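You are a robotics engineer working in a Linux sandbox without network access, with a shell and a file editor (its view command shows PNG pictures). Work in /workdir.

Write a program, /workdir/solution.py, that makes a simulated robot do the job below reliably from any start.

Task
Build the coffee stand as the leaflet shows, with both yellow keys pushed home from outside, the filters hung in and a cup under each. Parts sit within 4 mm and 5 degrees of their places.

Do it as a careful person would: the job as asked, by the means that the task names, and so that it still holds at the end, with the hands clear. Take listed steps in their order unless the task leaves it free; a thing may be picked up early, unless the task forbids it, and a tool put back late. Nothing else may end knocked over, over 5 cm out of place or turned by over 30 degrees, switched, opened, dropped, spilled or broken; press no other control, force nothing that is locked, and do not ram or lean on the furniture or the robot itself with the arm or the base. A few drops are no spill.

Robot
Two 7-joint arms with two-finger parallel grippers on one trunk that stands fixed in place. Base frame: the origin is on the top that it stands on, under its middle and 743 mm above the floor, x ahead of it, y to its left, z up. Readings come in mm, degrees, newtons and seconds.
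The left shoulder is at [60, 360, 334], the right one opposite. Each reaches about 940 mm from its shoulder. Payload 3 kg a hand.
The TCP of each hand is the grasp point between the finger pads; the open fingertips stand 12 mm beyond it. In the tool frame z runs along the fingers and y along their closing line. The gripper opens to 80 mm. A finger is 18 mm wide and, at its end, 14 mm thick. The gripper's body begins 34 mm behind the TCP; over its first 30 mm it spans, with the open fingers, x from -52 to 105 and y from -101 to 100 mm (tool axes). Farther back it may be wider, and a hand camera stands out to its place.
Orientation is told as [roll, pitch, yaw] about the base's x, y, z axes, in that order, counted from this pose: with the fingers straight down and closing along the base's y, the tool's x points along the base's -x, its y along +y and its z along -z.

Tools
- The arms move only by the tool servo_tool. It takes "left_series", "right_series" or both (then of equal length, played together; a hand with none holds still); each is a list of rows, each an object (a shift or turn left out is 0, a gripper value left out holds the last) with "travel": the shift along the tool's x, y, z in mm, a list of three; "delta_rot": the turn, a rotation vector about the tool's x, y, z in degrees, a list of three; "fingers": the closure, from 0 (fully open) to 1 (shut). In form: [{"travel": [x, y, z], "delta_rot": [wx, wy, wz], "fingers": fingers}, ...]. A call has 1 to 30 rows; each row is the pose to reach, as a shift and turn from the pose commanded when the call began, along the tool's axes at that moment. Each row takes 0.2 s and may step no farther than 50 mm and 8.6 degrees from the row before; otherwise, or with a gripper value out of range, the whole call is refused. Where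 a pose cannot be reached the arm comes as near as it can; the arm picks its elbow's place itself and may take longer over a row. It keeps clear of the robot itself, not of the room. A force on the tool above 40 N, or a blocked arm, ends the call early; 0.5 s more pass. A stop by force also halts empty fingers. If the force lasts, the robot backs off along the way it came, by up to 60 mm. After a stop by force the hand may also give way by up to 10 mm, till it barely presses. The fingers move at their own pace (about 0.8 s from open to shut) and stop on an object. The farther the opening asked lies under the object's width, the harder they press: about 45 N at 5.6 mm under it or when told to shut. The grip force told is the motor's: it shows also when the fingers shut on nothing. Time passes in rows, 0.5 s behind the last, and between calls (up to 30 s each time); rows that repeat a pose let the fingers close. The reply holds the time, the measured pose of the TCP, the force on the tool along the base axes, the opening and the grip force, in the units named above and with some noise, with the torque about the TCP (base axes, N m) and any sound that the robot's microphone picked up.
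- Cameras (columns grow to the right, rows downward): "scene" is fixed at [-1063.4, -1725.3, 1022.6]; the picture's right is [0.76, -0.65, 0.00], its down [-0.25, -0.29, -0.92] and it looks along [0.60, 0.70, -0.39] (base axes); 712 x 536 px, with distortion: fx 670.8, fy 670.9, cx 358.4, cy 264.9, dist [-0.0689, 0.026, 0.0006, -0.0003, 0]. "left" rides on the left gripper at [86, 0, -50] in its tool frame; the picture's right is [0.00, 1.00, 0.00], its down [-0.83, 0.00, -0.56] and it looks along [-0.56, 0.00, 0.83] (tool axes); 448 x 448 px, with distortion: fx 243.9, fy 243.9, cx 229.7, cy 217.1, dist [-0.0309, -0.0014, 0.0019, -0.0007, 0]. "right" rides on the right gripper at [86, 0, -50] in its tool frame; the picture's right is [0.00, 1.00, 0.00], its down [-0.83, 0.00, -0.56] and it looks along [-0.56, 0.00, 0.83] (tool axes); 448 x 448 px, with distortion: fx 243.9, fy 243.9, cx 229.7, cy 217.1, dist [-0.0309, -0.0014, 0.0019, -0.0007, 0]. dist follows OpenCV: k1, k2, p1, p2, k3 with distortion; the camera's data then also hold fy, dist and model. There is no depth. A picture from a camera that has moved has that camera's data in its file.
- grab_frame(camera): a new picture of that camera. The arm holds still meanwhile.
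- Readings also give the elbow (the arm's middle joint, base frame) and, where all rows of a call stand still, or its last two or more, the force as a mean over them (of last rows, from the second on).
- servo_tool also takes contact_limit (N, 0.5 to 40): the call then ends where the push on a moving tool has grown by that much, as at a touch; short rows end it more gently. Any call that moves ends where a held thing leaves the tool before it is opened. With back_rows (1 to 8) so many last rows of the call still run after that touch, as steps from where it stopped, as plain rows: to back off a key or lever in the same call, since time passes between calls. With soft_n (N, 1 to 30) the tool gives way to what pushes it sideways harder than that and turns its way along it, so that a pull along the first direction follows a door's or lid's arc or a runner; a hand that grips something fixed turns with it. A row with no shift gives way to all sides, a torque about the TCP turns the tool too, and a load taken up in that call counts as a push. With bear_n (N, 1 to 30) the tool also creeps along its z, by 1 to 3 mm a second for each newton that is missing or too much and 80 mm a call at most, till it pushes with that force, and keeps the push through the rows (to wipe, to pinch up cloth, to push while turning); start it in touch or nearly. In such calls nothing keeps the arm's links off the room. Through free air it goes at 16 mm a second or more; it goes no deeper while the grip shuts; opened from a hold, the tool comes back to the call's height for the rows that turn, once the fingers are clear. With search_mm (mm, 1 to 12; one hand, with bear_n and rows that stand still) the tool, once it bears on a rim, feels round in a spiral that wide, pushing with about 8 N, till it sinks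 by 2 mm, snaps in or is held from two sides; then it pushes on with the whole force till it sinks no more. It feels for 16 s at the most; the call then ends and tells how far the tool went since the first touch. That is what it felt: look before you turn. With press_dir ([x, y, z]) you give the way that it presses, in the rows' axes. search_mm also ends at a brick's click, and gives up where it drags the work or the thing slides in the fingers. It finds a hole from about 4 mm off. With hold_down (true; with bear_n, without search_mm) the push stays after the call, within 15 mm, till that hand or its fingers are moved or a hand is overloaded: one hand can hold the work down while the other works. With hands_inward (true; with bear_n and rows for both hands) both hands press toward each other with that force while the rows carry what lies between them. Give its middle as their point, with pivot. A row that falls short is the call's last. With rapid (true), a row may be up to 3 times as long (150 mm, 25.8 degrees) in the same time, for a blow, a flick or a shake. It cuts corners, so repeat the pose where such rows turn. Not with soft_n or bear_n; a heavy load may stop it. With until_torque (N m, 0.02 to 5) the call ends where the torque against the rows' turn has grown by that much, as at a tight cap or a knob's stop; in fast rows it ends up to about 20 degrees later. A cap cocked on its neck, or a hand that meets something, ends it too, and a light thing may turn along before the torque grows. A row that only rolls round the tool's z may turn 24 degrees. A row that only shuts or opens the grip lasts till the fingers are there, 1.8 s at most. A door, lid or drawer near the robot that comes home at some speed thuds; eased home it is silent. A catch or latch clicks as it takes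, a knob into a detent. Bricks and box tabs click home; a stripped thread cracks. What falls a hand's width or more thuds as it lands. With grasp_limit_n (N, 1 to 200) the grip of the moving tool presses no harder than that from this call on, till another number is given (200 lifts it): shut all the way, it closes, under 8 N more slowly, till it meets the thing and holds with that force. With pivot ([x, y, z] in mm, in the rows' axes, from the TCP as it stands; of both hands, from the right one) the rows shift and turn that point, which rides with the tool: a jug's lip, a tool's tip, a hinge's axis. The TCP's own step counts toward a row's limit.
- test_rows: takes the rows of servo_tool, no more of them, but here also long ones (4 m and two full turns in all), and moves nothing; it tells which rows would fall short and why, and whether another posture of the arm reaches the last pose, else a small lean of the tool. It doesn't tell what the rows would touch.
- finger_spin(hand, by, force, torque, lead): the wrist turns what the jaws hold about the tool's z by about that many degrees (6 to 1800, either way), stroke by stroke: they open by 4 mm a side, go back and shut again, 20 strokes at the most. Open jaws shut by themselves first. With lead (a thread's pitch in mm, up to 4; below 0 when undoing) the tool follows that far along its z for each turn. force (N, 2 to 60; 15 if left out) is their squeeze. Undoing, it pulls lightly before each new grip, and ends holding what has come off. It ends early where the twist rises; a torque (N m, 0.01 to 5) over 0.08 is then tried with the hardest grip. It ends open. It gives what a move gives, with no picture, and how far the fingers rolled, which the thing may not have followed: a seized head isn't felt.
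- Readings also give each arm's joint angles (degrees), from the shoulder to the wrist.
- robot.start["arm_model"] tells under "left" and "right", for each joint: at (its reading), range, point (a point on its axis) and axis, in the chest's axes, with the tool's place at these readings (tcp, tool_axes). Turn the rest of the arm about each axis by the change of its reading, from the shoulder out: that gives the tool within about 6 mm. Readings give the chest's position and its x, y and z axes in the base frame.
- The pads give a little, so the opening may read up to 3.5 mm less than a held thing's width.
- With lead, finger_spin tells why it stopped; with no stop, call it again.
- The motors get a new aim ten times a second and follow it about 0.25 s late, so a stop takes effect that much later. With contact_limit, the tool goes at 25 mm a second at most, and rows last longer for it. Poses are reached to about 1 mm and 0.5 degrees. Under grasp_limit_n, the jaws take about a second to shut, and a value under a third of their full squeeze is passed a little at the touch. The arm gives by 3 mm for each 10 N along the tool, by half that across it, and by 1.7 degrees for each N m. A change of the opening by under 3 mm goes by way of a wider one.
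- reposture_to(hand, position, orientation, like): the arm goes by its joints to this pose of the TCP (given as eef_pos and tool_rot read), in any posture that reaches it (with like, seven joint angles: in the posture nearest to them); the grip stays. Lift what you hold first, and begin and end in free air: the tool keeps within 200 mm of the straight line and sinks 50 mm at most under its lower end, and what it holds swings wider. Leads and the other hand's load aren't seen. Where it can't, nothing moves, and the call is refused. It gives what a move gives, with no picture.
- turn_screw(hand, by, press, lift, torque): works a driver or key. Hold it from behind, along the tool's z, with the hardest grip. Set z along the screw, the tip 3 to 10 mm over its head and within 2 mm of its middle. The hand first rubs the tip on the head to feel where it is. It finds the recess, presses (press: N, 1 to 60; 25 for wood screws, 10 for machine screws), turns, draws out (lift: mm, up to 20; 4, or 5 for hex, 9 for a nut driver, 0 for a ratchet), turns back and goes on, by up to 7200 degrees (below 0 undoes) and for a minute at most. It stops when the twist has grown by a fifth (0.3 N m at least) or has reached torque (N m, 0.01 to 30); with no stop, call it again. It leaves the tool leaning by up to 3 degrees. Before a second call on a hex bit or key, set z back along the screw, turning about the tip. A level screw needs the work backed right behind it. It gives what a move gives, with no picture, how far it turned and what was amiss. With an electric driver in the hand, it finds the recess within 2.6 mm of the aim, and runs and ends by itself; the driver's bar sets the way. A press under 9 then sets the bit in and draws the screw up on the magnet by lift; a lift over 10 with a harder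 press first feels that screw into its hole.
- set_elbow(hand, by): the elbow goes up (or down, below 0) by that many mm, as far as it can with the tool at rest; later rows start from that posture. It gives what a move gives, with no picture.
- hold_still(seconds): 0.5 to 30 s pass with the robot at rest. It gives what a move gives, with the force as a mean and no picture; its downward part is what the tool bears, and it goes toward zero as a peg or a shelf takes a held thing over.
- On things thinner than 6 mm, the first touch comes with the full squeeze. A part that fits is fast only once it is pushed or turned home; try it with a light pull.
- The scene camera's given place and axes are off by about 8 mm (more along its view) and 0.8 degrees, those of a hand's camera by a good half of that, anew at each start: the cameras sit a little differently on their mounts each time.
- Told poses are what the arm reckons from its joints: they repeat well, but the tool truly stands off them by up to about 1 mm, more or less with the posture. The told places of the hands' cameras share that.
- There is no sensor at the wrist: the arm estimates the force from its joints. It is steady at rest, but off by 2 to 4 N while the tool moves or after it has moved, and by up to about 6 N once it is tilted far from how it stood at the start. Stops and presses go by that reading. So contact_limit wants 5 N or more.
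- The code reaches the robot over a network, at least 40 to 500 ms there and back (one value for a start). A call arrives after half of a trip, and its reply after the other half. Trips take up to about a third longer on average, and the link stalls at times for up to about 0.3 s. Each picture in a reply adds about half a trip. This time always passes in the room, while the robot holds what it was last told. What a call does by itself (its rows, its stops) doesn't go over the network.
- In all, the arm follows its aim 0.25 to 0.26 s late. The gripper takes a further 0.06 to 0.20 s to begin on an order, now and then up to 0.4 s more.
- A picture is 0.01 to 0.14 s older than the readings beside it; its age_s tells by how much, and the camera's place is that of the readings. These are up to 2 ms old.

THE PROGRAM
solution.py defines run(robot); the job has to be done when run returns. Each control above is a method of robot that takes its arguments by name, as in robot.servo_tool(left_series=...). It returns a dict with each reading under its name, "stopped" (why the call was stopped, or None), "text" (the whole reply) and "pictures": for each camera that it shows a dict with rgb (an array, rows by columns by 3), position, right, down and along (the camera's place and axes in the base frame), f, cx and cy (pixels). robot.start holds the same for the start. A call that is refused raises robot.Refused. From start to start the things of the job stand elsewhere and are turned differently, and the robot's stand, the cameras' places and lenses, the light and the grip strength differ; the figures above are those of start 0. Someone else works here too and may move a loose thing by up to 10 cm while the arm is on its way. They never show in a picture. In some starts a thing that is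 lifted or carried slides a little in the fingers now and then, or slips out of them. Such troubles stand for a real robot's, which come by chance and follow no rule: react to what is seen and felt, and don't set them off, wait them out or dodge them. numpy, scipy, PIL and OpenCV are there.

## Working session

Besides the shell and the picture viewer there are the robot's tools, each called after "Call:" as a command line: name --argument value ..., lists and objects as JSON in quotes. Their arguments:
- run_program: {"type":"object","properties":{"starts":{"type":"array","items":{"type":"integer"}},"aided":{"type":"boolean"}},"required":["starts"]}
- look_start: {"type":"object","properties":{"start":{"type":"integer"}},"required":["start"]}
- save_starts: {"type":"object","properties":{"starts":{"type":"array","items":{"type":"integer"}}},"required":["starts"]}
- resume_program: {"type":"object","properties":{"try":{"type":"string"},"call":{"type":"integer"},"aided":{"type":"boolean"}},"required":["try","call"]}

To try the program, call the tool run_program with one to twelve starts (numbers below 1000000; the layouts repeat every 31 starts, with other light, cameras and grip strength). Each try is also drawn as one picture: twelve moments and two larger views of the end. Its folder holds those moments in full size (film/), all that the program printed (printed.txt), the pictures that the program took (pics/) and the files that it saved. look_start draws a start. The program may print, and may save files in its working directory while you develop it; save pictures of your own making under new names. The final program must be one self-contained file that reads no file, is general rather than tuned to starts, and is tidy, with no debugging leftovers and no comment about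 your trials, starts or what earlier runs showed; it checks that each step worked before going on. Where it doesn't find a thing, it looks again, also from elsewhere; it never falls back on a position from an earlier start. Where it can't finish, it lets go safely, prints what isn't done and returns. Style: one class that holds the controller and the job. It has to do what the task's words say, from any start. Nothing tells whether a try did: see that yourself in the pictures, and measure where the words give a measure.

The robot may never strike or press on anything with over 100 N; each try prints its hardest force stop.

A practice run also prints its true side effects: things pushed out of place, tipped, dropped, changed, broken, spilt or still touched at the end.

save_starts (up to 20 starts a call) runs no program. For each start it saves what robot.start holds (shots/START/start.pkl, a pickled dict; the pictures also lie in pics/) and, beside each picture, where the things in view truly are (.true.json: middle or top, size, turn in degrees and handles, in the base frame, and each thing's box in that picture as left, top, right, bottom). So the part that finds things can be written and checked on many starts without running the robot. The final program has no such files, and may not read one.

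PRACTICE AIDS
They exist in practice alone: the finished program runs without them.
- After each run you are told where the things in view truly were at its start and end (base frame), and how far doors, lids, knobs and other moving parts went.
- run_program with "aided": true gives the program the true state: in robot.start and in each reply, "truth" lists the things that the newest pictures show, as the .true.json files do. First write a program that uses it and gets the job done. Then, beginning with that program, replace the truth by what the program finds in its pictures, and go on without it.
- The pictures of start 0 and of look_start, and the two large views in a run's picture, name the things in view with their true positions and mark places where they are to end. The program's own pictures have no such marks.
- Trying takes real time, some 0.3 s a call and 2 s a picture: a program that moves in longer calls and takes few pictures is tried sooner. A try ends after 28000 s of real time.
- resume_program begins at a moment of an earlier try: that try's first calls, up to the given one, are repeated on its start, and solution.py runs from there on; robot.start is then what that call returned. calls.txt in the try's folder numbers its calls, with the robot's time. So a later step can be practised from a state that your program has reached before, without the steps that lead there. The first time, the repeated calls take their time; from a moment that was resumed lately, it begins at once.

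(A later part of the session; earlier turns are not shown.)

View /workdir/v/m.png

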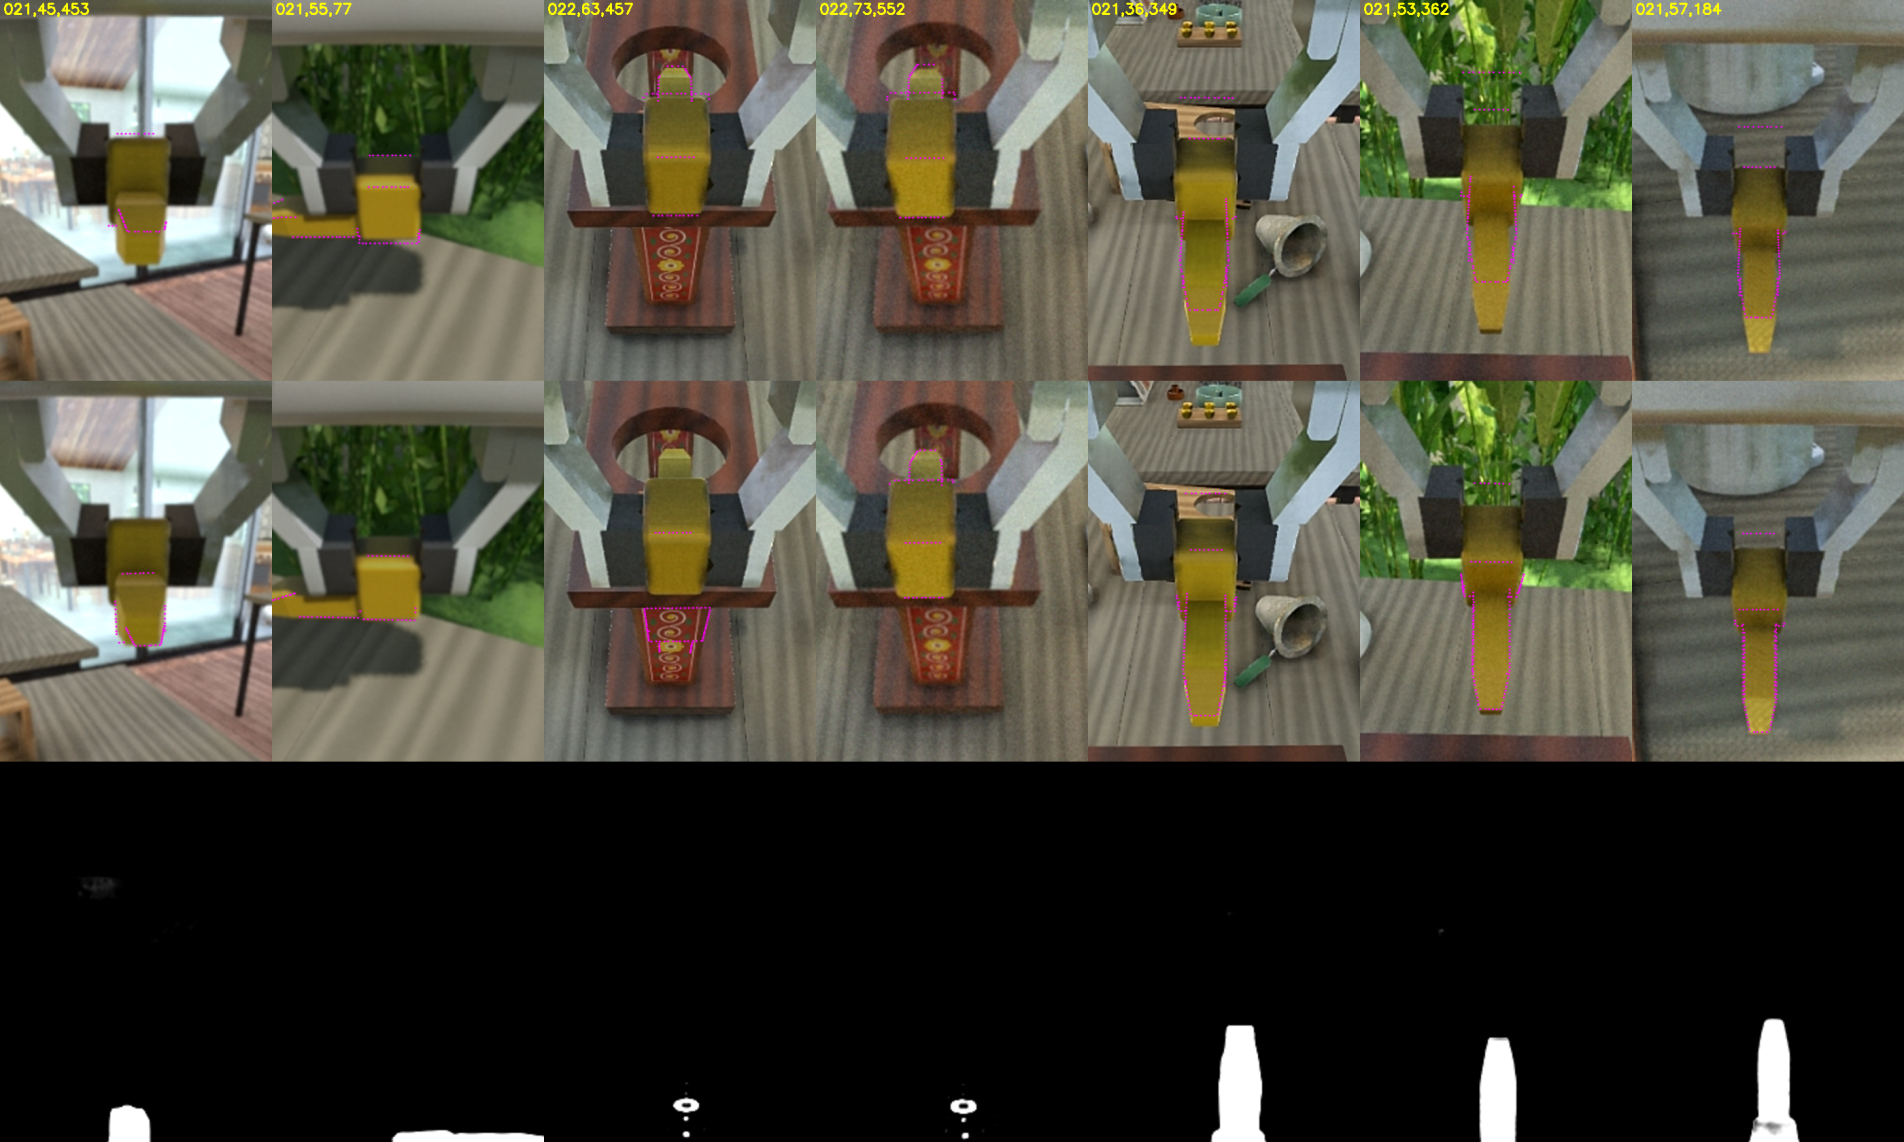

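```bash
cd /workdir && cat src/85_hands.py
```

```text
    # ------------------------------------------------------------- taking and setting down

    def reach_in(self, hand, tool, opening, width, beyond=0):
        """Comes in to a pose by feel and shuts the fingers there; backs off if they don't find that width."""
        try:
            self.glide(hand, tool @ shift(z=-40), 80)
            if self.feel(hand, tool @ shift(z=beyond)) > 3 + beyond:
                raise Setback('the hand met something on its way in')
            if self.set_fingers(hand, 0):
                self.set_fingers(hand, 0)
            if abs(self.opening(hand) + 1 - width) > max(3, width / 14):
                raise Setback('the fingers did not find what they were to hold')
        except Setback:
            self.back_off(hand, opening, tool)
            raise

    def back_off(self, hand, opening, tool):
        """Opens the fingers, and draws the hand back from a pose."""
        self.set_fingers(hand, opening)
        if gap(self.tool(hand), tool)[0] < 20:
            self.slide(hand, self.tool(hand) @ shift(z=-25), 40)
        self.slide(hand, tool @ shift(z=-HOVER))

    def take(self, move):
        """Looks at a thing from close by and closes the fingers on it; tells whether it still lay as planned."""
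        hand, thing, chosen = move.hand, move.thing, move.grasp
        self.go(hand, move.taking(), chosen.opening)
        planned, views = thing.pose, [self.look(hand)]
        if thing.kind == 'filter':
            views += self.glance(hand, (0, 45, 0))
        thing.sure = self.confirm(thing, views)
        tool = thing.pose @ chosen.pose
        if not thing.sure or np.any(np.greater(gap(planned @ chosen.pose, tool), (7, 7))):
            return False
        thing.sure = False
        self.reach_in(hand, tool, chosen.opening, chosen.width, 3 if thing.kind == 'base' else 0)
        for other in self.all('filter'):
            other.sure &= other is not thing and distance_to([thing], points_of(other), 3).min() > 2.5 or bool(other.seat)
        thing.in_hand, thing.seat, thing.pinches, thing.rough = inverse(chosen.pose), None, 0, False
        self.held[hand], self.grip[hand] = thing, self.opening(hand)
        return True

    def lift(self, move):
        hand, start = move.hand, self.tool(move.hand)
        try:
            self.feel(hand, moved(start, move.way[0]), 25)
        finally:
            self.slide(hand, moved(start, move.way[-1]), 80)

    def check_hold(self, hand):
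        """Sees how the held thing sits in the fingers; it may have slid down and swung. Returns the view."""
        thing, view, tool = self.held[hand], self.look(hand), self.tool(hand)
        looks, expected = LOOKS[thing.kind], thing.pose
        if thing.kind == 'filter':      # so near the lens, its round rim fits many poses
            self.confirm(thing, [view], GRIPPED, gain=0.2)
        else:
            self.confirm(thing, [view], SLID if thing.kind == 'key' else HELD)
        if thing.kind != 'filter' and thing.seen > 30 and (thing.match < looks.held or gap(thing.pose, expected)[1] > 8):
            best, down = copy.copy(thing), tool[2, 1] * tool[:3, 1] - UP
            for drop, swing in itertools.product((0, 8, 16), sorted(range(-60, 61, 12), key=abs)):
                thing.pose = moved(tool @ turn('y', swing) @ thing.in_hand, drop * down)
                self.refit(thing, [view], HELD, 12)
                if thing.match > max(best.match + 0.06, looks.least + 0.05) and thing.seen > best.seen / 2:
                    best = copy.copy(thing)
            thing.pose, thing.match = best.pose, best.match
            self.note('!! in-hand search', round(float(best.match), 2), np.round(gap(best.pose, expected), 1))  #DEV
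        aside = carry(inverse(thing.pose) @ expected, (0, 0, 10))[1]
        if thing.kind == 'board' and abs(aside) < 4:    # its round holes keep it from sliding sideways
            thing.pose = thing.pose @ shift(y=aside)
        thing.in_hand = inverse(tool) @ thing.pose
        return view

    def bring(self, hand, placed):
        """The tool's pose that puts the held thing at a pose."""
        return placed @ inverse(self.held[hand].in_hand)

    def release(self, hand, opening):
        self.held[hand] = None
        self.back_off(hand, opening, self.tool(hand))

    def press(self, hand, direction, force, **options):
        """Pushes along a direction with a force for a moment."""
        along = (direction @ self.tool(hand)[:3, :3]).tolist()
        self.act('servo_tool', **{hand + '_series': [{}] * 5}, bear_n=force, press_dir=along, **options)

    def aim(self, move):
        """Looks at the held thing and at the stand; returns the pose that the thing is to reach."""
        view = self.check_hold(move.hand)
        if np.any(np.greater(gap(inverse(move.thing.in_hand), move.grasp.pose), (14, 14))):
            raise Setback(f'the {move.thing.kind} has slid in the fingers')
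        if move.goal.place is None:
            return move.goal.pose
        return self.intact_stand(view, move.thing.kind) @ move.goal.place

    def intact_stand(self, view, coming):
        """The stand's pose in a view, if all is in its place for the kind of part that is coming."""
        stand = self.stand_seen([view], STEPS[:4] if coming in ('board', 'key') else ('base', 'board'))
        if stand is None or (coming == 'board' and any(t.seen > 60 and t.match < 0.4 for t in self.all('upright'))):
            self.distrust(STEPS)
            raise Setback('the stand is not as it was')
        return stand

    def short_of(self, hand, placed, direction):
        """How far the held thing still has to go along a direction."""
        return (self.middle(part(self.held[hand].kind, placed)) - self.middle(self.held[hand])) @ direction

    def sink(self, hand, placed, limit, depth, places=AROUND, clear=0):
        """Lowers the held thing by feel, at place after place, till it comes within `depth` of its seat.

        Between two places it is lifted, at least till it is `clear` of its seat by that much.
        """
        for attempt, offset in enumerate(places):
            aimed = moved(placed, self.stand()[:3, :2] @ offset)
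            if attempt:
                self.slide(hand, moved(self.tool(hand), max(clear - self.short_of(hand, placed, -UP), 6) * UP), 30)
                self.slide(hand, self.bring(hand, moved(aimed, self.short_of(hand, placed, -UP) * UP)), 30)
            self.feel(hand, self.bring(hand, moved(aimed, -4 * UP)), limit)
            self.note('sink short', np.round(offset, 1), self.short_of(hand, placed, -UP))  #DEV
            if self.short_of(hand, placed, -UP) < depth:
                return
            if self.short_of(hand, placed, -UP) > 48:
                break
        raise Setback(f'the {self.held[hand].kind} does not go in')

    def plug(self, hand, placed):
        """Feels a tenon into its mortise, or the board onto its tenons, and pushes it home."""
        if self.held[hand].kind == 'upright':
            self.sink(hand, placed, 10, TENON - 6)
        else:       # caught by one tenon only, the board tips and seems to go in
            self.sink(hand, placed, 8, 14, AROUND[:7], 44)
        self.press(hand, -UP, 20)
        if self.short_of(hand, placed, -UP) > 3.5:
            self.press(hand, -UP, 25, search_mm=3)
        self.note('plug short after press', self.short_of(hand, placed, -UP), (self.held[hand].pose - placed)[:3, 3])  #DEV
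        if not -5 < self.short_of(hand, placed, -UP) < 3.5:
            raise Setback(f'the {self.held[hand].kind} does not go home')

    def thread(self, hand, placed, out):
        """Feels for the board with a key's shank, and slides the key along it into the tenon.

        A key that sticks on its way is let go for a moment, so that it can settle.
        """
        self.feel(hand, self.bring(hand, moved(placed, out - 5 * UP)), 6)
        level = self.held[hand].pose[2, 3] - placed[2, 3] + 0.5
        self.slide(hand, self.bring(hand, moved(placed, out + level * UP)))
        home = self.bring(hand, moved(placed, level * UP))
        short = self.feel(hand, home, 9)
        self.note('key level', level, 'short', short)  #DEV
        if 6 < short < 20:
            self.set_fingers(hand, 21)
            self.set_fingers(hand, 0)
            short = self.feel(hand, home, 9)
            self.note('key short again', short)  #DEV
        if short > 12:
            raise Setback('the key does not go in')

    def lay(self, hand, placed, leeway):
        """Lowers the held thing till it rests, which may be early by some leeway."""
        for limit in (6, 9):
            short = self.feel(hand, self.bring(hand, moved(placed, -5 * UP)), limit) - 5
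            self.note('down short', short)  #DEV
            if short < 8:
                return
        if short > leeway:
            raise Setback(f'something is in the way of the {self.held[hand].kind}')

    def insert(self, move, placed):
        """Brings the held part from above its seat into it; returns the seat's pose as last seen."""
        hand, kind, near = move.hand, move.thing.kind, move.goal.way[1]
        self.glide(hand, self.bring(hand, moved(placed, near)), 60)
        placed = self.aim(move)
        self.glide(hand, self.bring(hand, moved(placed, near)), 60)
        if kind == 'cup':
            self.lay(hand, placed, 8)
        elif kind == 'filter':
            self.sink(hand, placed, 6, 8, AROUND[:13])
        elif kind == 'key':
            self.thread(hand, placed, near * [1, 1, 0])
        else:
            self.plug(hand, placed)
        return placed

    def set_down(self, move):
        """Brings the held thing to its goal, lets go, and sees how it stands."""
        hand, thing, goal = move.hand, move.thing, move.goal
        self.go(hand, move.setting)
        above, near = goal.way
        placed, start = self.aim(move), self.tool(hand)
        try:
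            self.glide(hand, self.bring(hand, moved(placed, above)), 60)
            if goal.place is None:
                self.lay(hand, placed, 45)
            else:
                placed = self.insert(move, placed)
        except Setback:
            if self.held[hand] and self.short_of(hand, moved(placed, near), unit(near)) > 2:
                self.slide(hand, moved(self.tool(hand), self.short_of(hand, moved(placed, near), unit(near)) * unit(near)), 30)
            self.slide(hand, start, 60)
            raise
        self.release(hand, move.grasp.opening)
        views = [self.look(hand)]
        if goal.place is None:
            thing.pose, thing.shifts = goal.after, thing.shifts + 1
            thing.sure = self.confirm(thing, views) and plain(thing) and np.all(np.less(gap(thing.pose, goal.after), (12, 10)))
        else:
            thing.seat, thing.pose = goal, placed
            thing.sure = self.sits(thing, views)
        self.note('set', thing.kind, thing.sure, np.round(gap(thing.pose, placed), 1))  #DEV

    def change_plan(self, move, goals):
        """A new move for the thing in the hand, as it is held now: to one of the goals, or else to a rest."""
        held = Record(**{**vars(move.grasp), 'pose': inverse(move.thing.in_hand)})
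        pickup = Record(thing=move.thing, hand=move.hand, grasp=held, blockers=[], cost=0,
                        taking=lambda: self.joints(move.hand))
        return next(self.moves([pickup], goals, self.besides(move.thing)), None) or self.move_aside(move.thing, [pickup])

    def put_away(self, hand):
        """Lowers the held thing, just as it is held, over the clearest spot near by, and lets go."""
        thing, tool = self.held[hand], self.tool(hand)
        load, others = points_of(thing), self.besides(thing)
        offsets = lattice(*[np.arange(-200, 201, 40)] * 2, [-load[:, 2].min()])
        tools = np.array([moved(tool, offset) for offset in offsets])
        rooms = self.room(self.spread([pose(o) for o in offsets], load), others, 60, -99) + self.hand_room(tools, 80, others, -99)
        on_top = self.off_top(self.middle(thing) + offsets) < 20
        reached = self.solve(hand, tools, np.tile(self.joints(hand), (len(tools), 1)), pull=0, rounds=20)[1]
        best = np.argmax(rooms + 100 * on_top + 50 * reached - np.linalg.norm(offsets[:, :2], axis=1) / 20)
        self.feel(hand, moved(tool, offsets[best] * [1, 1, 0]), 10)
        self.feel(hand, moved(self.tool(hand), (offsets[best, 2] - 20) * UP), 8)
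        self.release(hand, 80)
        thing.sure = False

    def deliver(self, move):
        """Sets the held thing down; where that fails, it tries again, and then looks for a rest."""
        hand, goal = move.hand, move.goal
        for attempt in range(5):
            try:
                return self.set_down(move)
            except Setback as setback:
                if not self.held[hand]:
                    raise
                self.note('SETBACK holding', setback)  #DEV
            again = attempt < 2 and self.all('base')[0].sure and (goal.final or goal.place is not None)
            self.failures += [(hand, move.thing.kind, move.grasp.pose)] * (attempt == 2)
            if not (move := self.change_plan(move, [goal] if again else [])):
                break
        self.put_away(hand)
        raise Setback('a thing could not be set down where it should be')

    def skim(self, move):
        """Carries the base or the rack just over the table to its goal."""
        hand, thing, start, goal = move.hand, move.thing, move.thing.pose, move.goal.pose
        try:
            self.slide(hand, moved(self.tool(hand), 9 * UP), 15)
            for share in np.linspace(0, 1, int(gap(start, goal)[0] / 120) + 2)[1:]:
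                if self.slide(hand, self.bring(hand, moved(blend(start, goal, share), 9 * UP)), 22):
                    raise Setback(f'the {thing.kind} was stopped on its way')
            self.feel(hand, self.bring(hand, moved(goal, -2 * UP)), 12)
        finally:
            self.release(hand, move.grasp.opening)
            thing.pose = pose(thing.pose[:3, 3] * [1, 1, 0]) @ turn('z', heading(thing.pose))
        thing.shifts += 1

    def pinch(self, move):
        """Squeezes a key's head against its tenon; the fingers' opening tells that it is home."""
        hand, key, chosen = move.hand, move.thing, move.grasp
        self.go(hand, move.taking(), chosen.opening)
        tool, key.sure = self.intact_stand(self.look(hand), 'key') @ key.seat.place @ chosen.pose, False
        self.reach_in(hand, tool, chosen.opening, chosen.width)
        key.sure = self.opening(hand) < chosen.width + 1.2
        key.pinches, key.rough = key.sure * (key.pinches + 1), False
        self.back_off(hand, chosen.opening, tool)
        if not key.sure:
            raise Setback('the key does not go home')

    def convey(self, move):
        """Brings a thing that has just been taken to its goal."""
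        thing = move.thing
        if thing.kind == 'rack' and self.rack_home is None:
            self.rack_home = thing.pose
        if thing.kind == 'base':
            self.site, self.sited = None, False
            self.skim(move)
            self.sited = True
        elif thing.kind == 'rack' and self.may_skim(move):
            self.skim(move)
        else:
            self.lift(move)
            self.deliver(move)

    def perform(self, move):
        self.note('MOVE', move.thing.kind, move.hand, *(('to', move.goal.side, move.goal.final, move.goal.pose[:3, 3]) if move.goal else ['pinch']), 'cost', round(move.cost, 1), 'w', move.grasp.width)  #DEV
        try:
            if move.goal is None:
                self.pinch(move)
            elif self.take(move):
                self.convey(move)
            else:  #DEV
                self.note('replan')  #DEV
        except Setback:
            self.failures.append((move.hand, move.thing.kind, move.grasp.pose))
            raise
```

```bash
cd /workdir && cat src/20_class.py && cat t62.py && cat t58.py
```

```text
HANDS = ('left', 'right')
MOUNT = pose((86, 0, -50), Rotation.from_matrix(
    [[0, -0.8268, -0.5625], [1, 0, 0], [0, -0.5625, 0.8268]]).as_matrix())   # a hand's camera
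FLAT = np.array([1.0, 1, 0, 0, 0, 1])               # how a thing on a level top is free to move
HELD = np.array([1, 0.04, 1, 0.03, 1, 0.03])        # and how one between the pads is
SLID = np.array([1, 0.04, 0.3, 0.005, 0.008, 0.005])    # or one that is too small to show its turn
GRIPPED = np.array([1, 0.3, 1, 1, 1, 0.3])          # or one that is held by a round bar
FIRM = np.array([0.03, 0.03, 0, 0, 0, 0.004])       # and the stand, whose place is well known
FREE = np.ones(6)
REST = np.radians([0, 0, 0, 120, 0, 60, -20])       # the posture that the arms are drawn to
PARKED = np.radians([-85, -28, 0, 128, 0, 80, -20])  # an arm that waits, turned outward
EASE = np.array([0.3, 0.6, 1.0, 0.3, 0.7, 0.5, 0.1])  # how strongly each joint is drawn to it
POSTURE_SEEDS = np.radians([[0, 0, 0, 120, 0, 60, 50], [0, 0, 0, 120, 0, 60, -140],
                            [-45, 20, 60, 120, -60, 70, -45], [45, 20, -60, 120, 60, 70, -45],
                            [70, 45, -80, 150, 90, 60, -45], [-90, 65, 85, 150, -58, 90, -140],     # for places near by
                            [0, 0, 0, 150, -145, 10, 50], [0, 0, 0, 150, 145, 10, -140]])
SWUNG_SEEDS = np.radians([[s * out, lean, -s * 1.1 * out, 115, s * out, 70, roll]
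                          for s in SIDES for out, lean in ((30, 40), (55, 65)) for roll in (50, -140)])
HOVER = 90.0                                        # from this far the hand comes in to a grasp
LOWERING = [HOVER * UP, 25 * UP]                    # the way on which a thing is put on the table
AROUND = [(0, 0)] + [carry(turn('z', way), (far, 0, 0))[:2]     # the places at which an opening is felt for
                     for far, first in ((2.2, 0), (3.9, 30), (4.5, 0)) for way in range(first, 360, 60)]
ASIDE = dict(key=3, cup=3, filter=3, board=3.5, upright=4, rack=6)   # the cost of putting a thing aside
BRIEF, FAIR, THOROUGH = 25, 70, 400                 # how many grasps are weighed for a move
DETOUR = 3.0                                        # the cost of one more move
ASKEW = (180, 160, 200, 140, 220, 25, -25, 45, -45)    # turns at which a filter may hang for a while
STEPS = ('base', 'upright', 'cup', 'board', 'key', 'filter')        # the leaflet's order
TABLE = ((-50, 850), (-830, 560))                   # the spans of x and y in which things are sought
SURVEY = [('left', (330, 60, 450), 24, 0), ('left', (330, -30, 400), 15, 70),    # the camera's place, pitch and yaw
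          ('left', (330, 300, 450), 24, 0), ('left', (300, 220, 400), 0, -80),
          ('right', (330, -170, 450), 24, 0), ('right', (300, -250, 420), 10, -80),
          ('right', (330, -430, 450), 24, 0), ('right', (400, -430, 420), 0, 0),
          ('right', (300, -380, 400), 0, 80), ('right', (480, -620, 450), 34, 0),
          ('right', (330, -660, 450), 24, 0), ('right', (150, -660, 450), 28, -70)]


def looks(count, colour, least, top=0, rest=0, band=15, yaws=(0,), freedom=FLAT, mark=None, held=0.7):
    """How a kind of thing is found: by its colour at height `top`, lying with its origin at `rest`.

    At `least` that share of its edges has to show, and as a rule the share `held` shows in the hand.
    Its `mark` is the colour that tells it from others.
    """
    return Record(count=count, colour=colour, least=least, top=top, rest=rest, band=band, yaws=yaws,
                  freedom=freedom, mark=mark or colour, held=held)


LOOKS = dict(base=looks(1, 'wood', 0.4, 30, yaws=range(0, 180, 3)),
             board=looks(1, 'wood', 0.4, 14, yaws=range(0, 180, 3)),
             rack=looks(1, 'tan', 0.3, 100, yaws=range(0, 180, 4)),
             leaflet=looks(1, 'white', 0.4, 3, band=25, yaws=range(0, 180, 3)),
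             cup=looks(2, 'white', 0.45, 57, band=10),
             upright=looks(2, 'wood', 0.4, 14, rest=7, yaws=range(0, 180, 4), mark='paint', held=0.82),
             filter=looks(2, 'green', 0.55, freedom=FREE),
             key=looks(2, 'yellow', 0.55, held=0.65))
ALIKE = dict(cup=('cup', 'leaflet'), key=('key', 'upright'), upright=('upright',),
             board=('base', 'upright'))             # the things whose colour may be taken for a kind's own
LEVELS = (0, 14, SEAT_Z, BASE_TOP, 100, BOARD_TOP)  # the heights of the tops that a thing may lie on


def ways_to_lay(thing):
    """A cup or key that has fallen over is turned most of the way up, and does the rest by itself.

    One that is upside down gets there by way of its side. Where there is no room for that, it is only shifted.
    """
    ways, up = LYING[thing.kind], thing.pose[2, :3]
    if thing.kind not in ('cup', 'key') or up[2] > 0.7:
        return ways if thing.kind == 'filter' else ways[:1]
    aims = [pose(rotation=way.pose[:3, :3]) for way in (ways[:1] if up[2] > -0.5 else ways[1:-1])]
    turned = [lying(thing.kind, aim @ twist(np.r_[0, 0, 0, 0.35 * unit(np.cross(up, aim[2, :3]))]), aim) for aim in aims]
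    return turned + [lying(thing.kind, pose(rotation=thing.pose[:3, :3]), cost=1)]


def merit(thing):
    """How much of the views a fitted thing explains: its matched edge points, less those that aren't.

    Upside down, which is rare, it counts less.
    """
    return (thing.match * (thing.seen + 15) - 0.35 * thing.seen) * (0.8 if thing.pose[2, 2] < -0.7 else 1)


def plain(thing):
    """Whether a fitted thing is beyond doubt."""
    return thing.match > LOOKS[thing.kind].least + 0.2


def toll(thing):
    """The cost of putting a thing aside; it grows each time."""
    return ASIDE[thing.kind] * (1 + thing.shifts)


Setback = RuntimeError      # a step went wrong, and has to be tried anew


class CoffeeStand:
    """The controller for both arms, and the job."""
    chatty = False  #DEV
    def note(self, *a): pass  #DEV
    def checkpoint(self): pass  #DEV

    def __init__(self, robot):
        self.robot = robot
        self.state = robot.start
        self.things = [part('trunk', np.eye(4))]
        self.mount = {hand: MOUNT for hand in HANDS}
        self.table_tint = {}
        self.arms = {hand: self.arm_model(hand) for hand in HANDS}
        self.held = {hand: None for hand in HANDS}
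        self.grip = {}                  # how far each hand was open when it took hold
        self.failures = []              # the grasps that went wrong
        self.sited = False              # whether the base's site is chosen
        self.reviews = 0
        self.top = np.zeros((0, 2))     # points well within the table's top
        self.site = None                # where the base is still to go
        self.rack_home = None           # where the rack is to go back to
        self.front = np.array([-1.0, -0.01, 0])
        self.chance = np.random.default_rng(0)

from t58 import *
for kind in sys.argv[1:]:
    n=0
    for run,c in cases(kind,'02[12]_*'):
        job,v,s=shot(run,c); h=s['cam']; t=job.held[h]; tr=truth_of(s,job,t)
        if tr is None: continue
        P=t.pose; d0=np.linalg.norm(job.middle(t)-tr['centre']); job.look=lambda h:v; notes=[]; job.note=lambda *a: notes.append(a)
        job.check_hold(h); d1=np.linalg.norm(job.middle(t)-tr['centre']); n+=1
        if max(d0,d1)>5: print(kind,run[:3],run[9:],c,'before %.0f after %.0f'%(d0,d1),'moved',np.round(gap(P,t.pose)),'tilt',tr['tilt'],'mine %.0f'%np.degrees(np.arccos(t.pose[2,0 if kind=='upright' else 2])),'m %.2f'%t.match,'first %.2f'%notes[0][2],int(t.seen),'S'*(len(notes)>1),'BAD'*int(d1>5),flush=True)
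    print(kind,n)
from pk import *
import sys,os
def cases(kind,pat):
    out=[]
    for run in sorted(glob.glob('runs/'+pat)):
        run=run[5:]
        for f in sorted(glob.glob(f'runs/{run}/shot*.pkl')):
            s=pickle.load(open(f,'rb')); i=s['held'][s['cam']]
            if i is not None and s['things'][i].kind==kind: out.append((run,s['call']))
    return out
def truth_of(s,job,t):
    key=dict(filter='cloth').get(t.kind,t.kind); tr=[x for x in s['truth'] or [] if key in x['name']]
    return min(tr,key=lambda x:np.linalg.norm(x['centre']-job.middle(t)),default=None)
def err(job,t,tr):
    return np.linalg.norm(job.middle(t)-tr['centre']), np.degrees(np.arccos(t.pose[2,2]))-tr['tilt'], (heading(t.pose)-tr['yaw']+180)%360-180
if __name__=='__main__':
    if not os.path.exists('v/filtercases.pkl'): pickle.dump(cases('filter','02[012]_*'),open('v/filtercases.pkl','wb'))
    C=pickle.load(open('v/filtercases.pkl','rb')); print(len(C))
    for run,c in C[int(sys.argv[1])::int(sys.argv[2])]:
        job,v,s=shot(run,c); h=s['cam']; t=job.held[h]; tr=truth_of(s,job,t)
        if tr is None: continue
        e0=err(job,t,tr); job.look=lambda h:v; t0=time.time(); notes=[]; job.note=lambda *a: notes.append(a)
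        job.check_hold(h); e1=err(job,t,tr)
        print(run[:3],run[9:],c,'before %.0f %.0f %.0f'%e0,'after %.0f %.0f %.0f'%e1,'m %.2f'%t.match,'first %.2f'%notes[0][2],'%.0fs'%(time.time()-t0),'BAD'*int(e1[0]>6),flush=True)
```

```bash
cd /workdir && cat src/30_fit.py
```

```text
    # ------------------------------------------------------------------------- pictures

    def tool(self, hand):
        return pose(self.state[hand + '_eef_pos']) @ turn('xyz', *self.state[hand + '_tool_rot']) @ DOWN

    def make_view(self, hand, picture):
        rgb = np.ascontiguousarray(picture['rgb'])
        shade = cv2.cvtColor(rgb.astype(np.float32), cv2.COLOR_RGB2YCrCb) * np.float32([1, 2.5, 2.5])
        shade *= 100 / max(float(np.median(shade[:280, :, 0])), 30)
        return Record(hand=hand, tool=self.tool(hand), opening=self.state[hand + '_opening'], rgb=rgb,
                      shade=cv2.GaussianBlur(shade, (0, 0), 0.6), wobble=np.zeros(6), free=None, colours=None,
                      focal=np.array([picture['f'], picture.get('fy', picture['f'])]),
                      centre=np.array([picture['cx'], picture['cy']]),
                      lens=np.array(picture.get('dist', np.zeros(5)), float))

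    def camera(self, view):
        return view.tool @ self.mount[view.hand] @ twist(view.wobble)

    @staticmethod
    def pixels(view, local):
        """Where points, given in the camera's frame, show in the picture."""
        x, y = np.clip(local[:, :2] / np.maximum(local[:, 2:], 1), -2, 2).T
        k1, k2, p1, p2, k3 = view.lens
        square = x * x + y * y
        scale = 1 + square * (k1 + square * (k2 + square * k3))
        bent = np.c_[x * scale + 2 * p1 * x * y + p2 * (square + 2 * x * x),
                     y * scale + 2 * p2 * x * y + p1 * (square + 2 * y * y)]
        return np.where(local[:, 2:] > 1, bent * view.focal + view.centre, -1e4)

    def project(self, view, points):
        return self.pixels(view, carry(inverse(self.camera(view)), points))

    def rays(self, view, pixels):
        matrix = np.r_[np.c_[np.diag(view.focal), view.centre], [[0, 0, 1]]]
        flat = cv2.undistortPoints(np.array(pixels, float).reshape(-1, 1, 2), matrix, view.lens)[:, 0]
        return unit(np.c_[flat, np.ones(len(flat))]) @ self.camera(view)[:3, :3].T

    @staticmethod
    def sample(image, pixels):
        """The picture's values at pixels of any array shape."""
        flat = pixels.reshape(-1, 2).astype(np.float32)
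        grid = np.resize(flat, (len(flat) // 1024 + 1, 1024, 2))
        values = cv2.remap(image, grid, None, cv2.INTER_LINEAR)
        return values.reshape(-1, *image.shape[2:])[:len(flat)].reshape(*pixels.shape[:-1], *image.shape[2:])

    def in_picture(self, view, pixels):
        """Which pixels lie within the picture and clear of the gripper."""
        if view.free is None:
            view.free = np.zeros(view.rgb.shape[:2], np.uint8)
            view.free[4:-4, 4:-4] = 1
            body, _, _, _, *fingers = hand_solids(view.opening)
            pieces = [corners(box((-20, y, -50), (20, y + 30, -33))) for y in range(-105, 105, 30)]
            pieces += [np.r_[corners(a), corners(b)] for a, b in zip(fingers, fingers[1:])
                       if a.frame[1, 3] * b.frame[1, 3] > 0]
            for piece in pieces:
                spots = self.pixels(view, carry(inverse(self.mount[view.hand]), piece))
                hull = cv2.convexHull(spots.round().astype(np.int32))
                cv2.fillConvexPoly(view.free, hull, 0)
                cv2.polylines(view.free, [hull], True, 0, 9)
        column, row = np.clip(pixels.round().astype(int), 0, np.array(view.free.shape[::-1]) - 1).T
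        return view.free[row, column] > 0

    def in_sight(self, view, points, things):
        """Which points are neither out of the picture nor behind one of the things."""
        seen = self.in_picture(view, self.project(view, points))
        rays = self.camera(view)[:3, 3] - points[seen]
        steps = np.r_[1.5, 3, 5, 7, np.arange(10, 60, 4), np.arange(60, 330, 7)]
        within = steps < np.linalg.norm(rays, axis=1)[:, None] - 10
        probes = points[seen][:, None] + unit(rays)[:, None] * steps[:, None]
        hit = np.zeros(within.shape, bool)
        limit = np.broadcast_to(np.where(steps < 10, -0.4, np.where(steps < 60, 0.0, 1.5)), within.shape)
        hit[within] = distance_to(things, probes[within], 2.0) < limit[within]
        seen[seen] = ~hit.any(1)
        return seen

    # -------------------------------------------------------------- fitting shapes to edges

    def visible_edges(self, thing, view, others):
        """A thing's edge points and directions, in its own frame, a few pixels apart in a view."""
        eye = carry(inverse(thing.pose), self.camera(view)[:3, 3])
        points, directions = outline(SHAPES[thing.kind], eye)
        spacing = 0.5 * view.focal[0] / np.linalg.norm(points - eye, axis=1)
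        apart = 5 if thing.kind in ('base', 'board', 'rack', 'leaflet') else 3
        keep = np.diff(np.cumsum(spacing) // apart, prepend=0) > 0
        points, directions = points[keep], directions[keep]
        lengthwise = np.abs((unit(points - eye) * directions).sum(1)) > 0.93
        seen = self.in_sight(view, carry(thing.pose, points), [thing] + others) & ~lengthwise
        return points[seen], directions[seen]

    def edge_profiles(self, view, local, directions, reach):
        """The picture's slope across each modelled edge, and how a shift in space moves that edge."""
        spots = self.pixels(view, local)
        along = unit(self.pixels(view, local + 0.5 * directions) - spots)
        across = along[:, ::-1] * [1, -1]
        steps = np.arange(-reach - 1, reach + 1.01, 0.5)
        grid = (spots[:, None, None] + steps[:, None, None] * across[:, None, None]
                + np.array([-1.2, 0, 1.2])[:, None] * along[:, None, None])
        profile = self.sample(view.shade, grid).mean(2)
        gradient = np.c_[across, -(across * local[:, :2]).sum(1) / local[:, 2]] * view.focal[0] / local[:, 2:]
        return np.linalg.norm(profile[:, 2:] - profile[:, :-2], axis=2), gradient

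    def match_edges(self, view, local, directions, reach):
        """How far across each modelled edge the picture's edge lies, with weight and gradient."""
        slope, gradient = self.edge_profiles(view, local, directions, reach)
        before, middle, after = slope[:, :-2], slope[:, 1:-1], slope[:, 2:]
        steps = np.arange(-reach, reach + 0.01, 0.5)
        peaks = (middle >= after) & (middle > before)
        best = np.arange(len(local)), np.argmax(peaks * middle * np.exp(-0.5 * (steps / reach) ** 2), 1)
        bend = np.maximum(2 * middle[best] - before[best] - after[best], 1e-6)
        error = np.where(peaks[best], steps[best[1]] + 0.25 * (after[best] - before[best]) / bend, 0)
        return error, peaks[best] * ramp(middle[best], 2, 10), gradient

    def pivot(self, thing):
        """The frame in which a thing's freedom is told: the tool that holds it, else its middle."""
        holder = self.holder(thing)
        return self.tool(holder) if holder else pose(carry(thing.pose, SHAPES[thing.kind].points.mean(0)))

    def holder(self, thing):
        return next((hand for hand in HANDS if self.held[hand] is thing), None)

    @staticmethod
    def leverage(pivot, camera, local, gradient):
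        """How shifts and turns in the pivot's frame move edges that are given in a camera's frame."""
        between = inverse(pivot) @ camera
        push = gradient @ between[:3, :3].T
        return np.c_[push, np.cross(carry(between, local), push)]

    def snap(self, thing, views, freedom, spread):
        """Tries many small moves of a thing, some `spread` mm wide, and makes the one that fits best."""
        body, pivot, reach, profiles, rows = SHAPES[thing.kind], self.pivot(thing), 14, [], []
        for view in views:
            points, directions = self.visible_edges(thing, view, self.besides(thing))
            if len(points):
                camera = self.camera(view)
                seen_at = inverse(camera) @ thing.pose
                local = carry(seen_at, points)
                slope, gradient = self.edge_profiles(view, local, directions @ seen_at[:3, :3].T, reach)
                peaks = (slope[:, 1:-1] >= slope[:, 2:]) & (slope[:, 1:-1] > slope[:, :-2])
                profiles.append(peaks * ramp(slope[:, 1:-1], 2, 16))
                rows.append(self.leverage(pivot, camera, local, gradient))
        if not rows:
            return
        profiles, rows = np.vstack(profiles).astype(np.float32), np.vstack(rows)
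        scale = freedom * np.repeat([1, 1 / np.linalg.norm(body.points.std(0))], 3)
        chance, best = np.random.default_rng(0), np.zeros((1, 6))
        for share, blur in ((0.6, 2.5), (0.35, 2), (0.2, 1.5), (0.1, 1.5), (0.05, 1.5)):
            smooth = cv2.GaussianBlur(profiles, (13, 1), blur)
            smooth[:, [0, -1]] = 0
            steps = np.r_[best, best[chance.integers(len(best), size=600)]
                          + chance.normal(0, share * spread, (600, 6)) * scale]
            columns = np.clip(2 * (steps @ rows.T + reach) + 0.5, 0, 4 * reach).astype(int)
            best = steps[np.argsort(-smooth[np.arange(len(rows)), columns].sum(1))[:8]]
        thing.pose = pivot @ twist(best[0]) @ inverse(pivot) @ thing.pose

    def refit(self, thing, views, freedom, spread=8):
        """Finds a thing's exact pose from a rough one."""
        self.snap(thing, views, freedom, spread)
        self.snap(thing, views, freedom, spread / 2)
        self.fit([thing], views, freedom, (2, 2, 2))

    def besides(self, *things):
        return [other for other in self.things if all(other is not thing for thing in things)]

    def fit(self, things, views, freedom=FLAT, reaches=(6, 4, 3, 2, 2), joined=False, calibrate=False, pads=False):
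        """Moves the things till their edges lie on those in the views, and rates the result.

        `freedom` tells, from 0 to 1, how free each shift and turn is; `joined` things move as one.
        With `calibrate`, the cameras' mounts are fitted too; the finger `pads` may serve as marks on the tool.
        """
        count = len(things)
        total = 6 * (count + 2 + len(views))
        stiffness = np.r_[np.tile(np.repeat([0.02, 5.0], 3) / (freedom + 1e-6) ** 2, count),
                          np.tile([0.01] * 3 + [1e4] * 3 if calibrate else [1e12] * 6, 2),
                          np.tile([3.0] * 3 + [4e5] * 3 if len(views) > 1 else [1e12] * 6, len(views))]
        slots = [0] * count if joined else list(range(count))
        pivots, gone = [self.pivot(things[slot]) for slot in slots], np.zeros(total)
        for stage, reach in enumerate(reaches):
            if stage % 3 == 0:
                edges = {(i, k): self.visible_edges(thing, view, self.besides(thing))
                         for i, view in enumerate(views) for k, thing in enumerate(things)}
            normal, pull, tally = np.diag(stiffness), -stiffness * gone, np.zeros((count, 2))
            for i, view in enumerate(views):
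                camera = self.camera(view)
                mount_at = 6 * (count + HANDS.index(view.hand)) + np.arange(6)
                targets = [(k, inverse(camera) @ thing.pose, *edges[i, k]) for k, thing in enumerate(things)]
                if pads:
                    targets.append((None, inverse(self.mount[view.hand]), *pad_edges(view.opening)[:2]))
                for k, seen_at, points, directions in targets:
                    if not len(points):
                        continue
                    local = carry(seen_at, points)
                    error, strength, gradient = self.match_edges(view, local, directions @ seen_at[:3, :3].T, reach)
                    weight = strength / (1 + (error / (0.15 + reach / 4)) ** 2)
                    rows, at = -np.c_[gradient, np.cross(local, gradient)], mount_at
                    if k is not None:
                        rows = np.c_[rows, rows, self.leverage(pivots[k], camera, local, gradient)]
                        at = np.r_[at, 6 * (count + 2 + i) + np.arange(6), 6 * slots[k] + np.arange(6)]
                        tally[k] += (strength * (np.abs(error) < np.maximum(1, 220 / local[:, 2]))).sum(), len(error)
                    normal[np.ix_(at, at)] += rows.T @ (rows * weight[:, None])
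                    pull[at] += rows.T @ (weight * error)
            steps = np.linalg.solve(normal, pull).reshape(-1, 6)
            gone += steps.ravel()
            for thing, pivot, step, (matched, seen) in zip(things, pivots, steps[slots], tally):
                thing.pose = pivot @ twist(step) @ inverse(pivot) @ thing.pose
                thing.match, thing.seen = matched / (seen + 15), seen
            for hand, step in zip(HANDS, steps[count:]):
                self.mount[hand] = self.mount[hand] @ twist(step * calibrate)
            for view, step in zip(views, steps[count + 2:]):
                view.wobble = view.wobble + step
        for view in views:
            view.wobble = np.zeros(6)

    def find_pads(self, hand, views, spread):
        """Shifts a camera on its hand, by `spread` at most, till the finger pads show where they are."""
        dark = np.log(np.median([cv2.GaussianBlur(v.rgb.max(2), (0, 0), 1) for v in views], axis=0) + 5)
        points, _, away = pad_edges(views[0].opening)
        outside, inside = (carry(inverse(self.mount[hand]), points + s * away) for s in (1.2, -1.2))
        grid = lattice(*[np.linspace(-far, far, 21) for far in (spread, spread, 1.5 * spread)])
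        off, on = (self.sample(dark.astype(np.float32), self.pixels(views[0], (side - grid[:, None]).reshape(-1, 3)))
                   .reshape(len(grid), -1) for side in (outside, inside))
        self.mount[hand] = self.mount[hand] @ pose(grid[np.argmax(np.clip(off - on, -0.5, 0.5).mean(1))])
```

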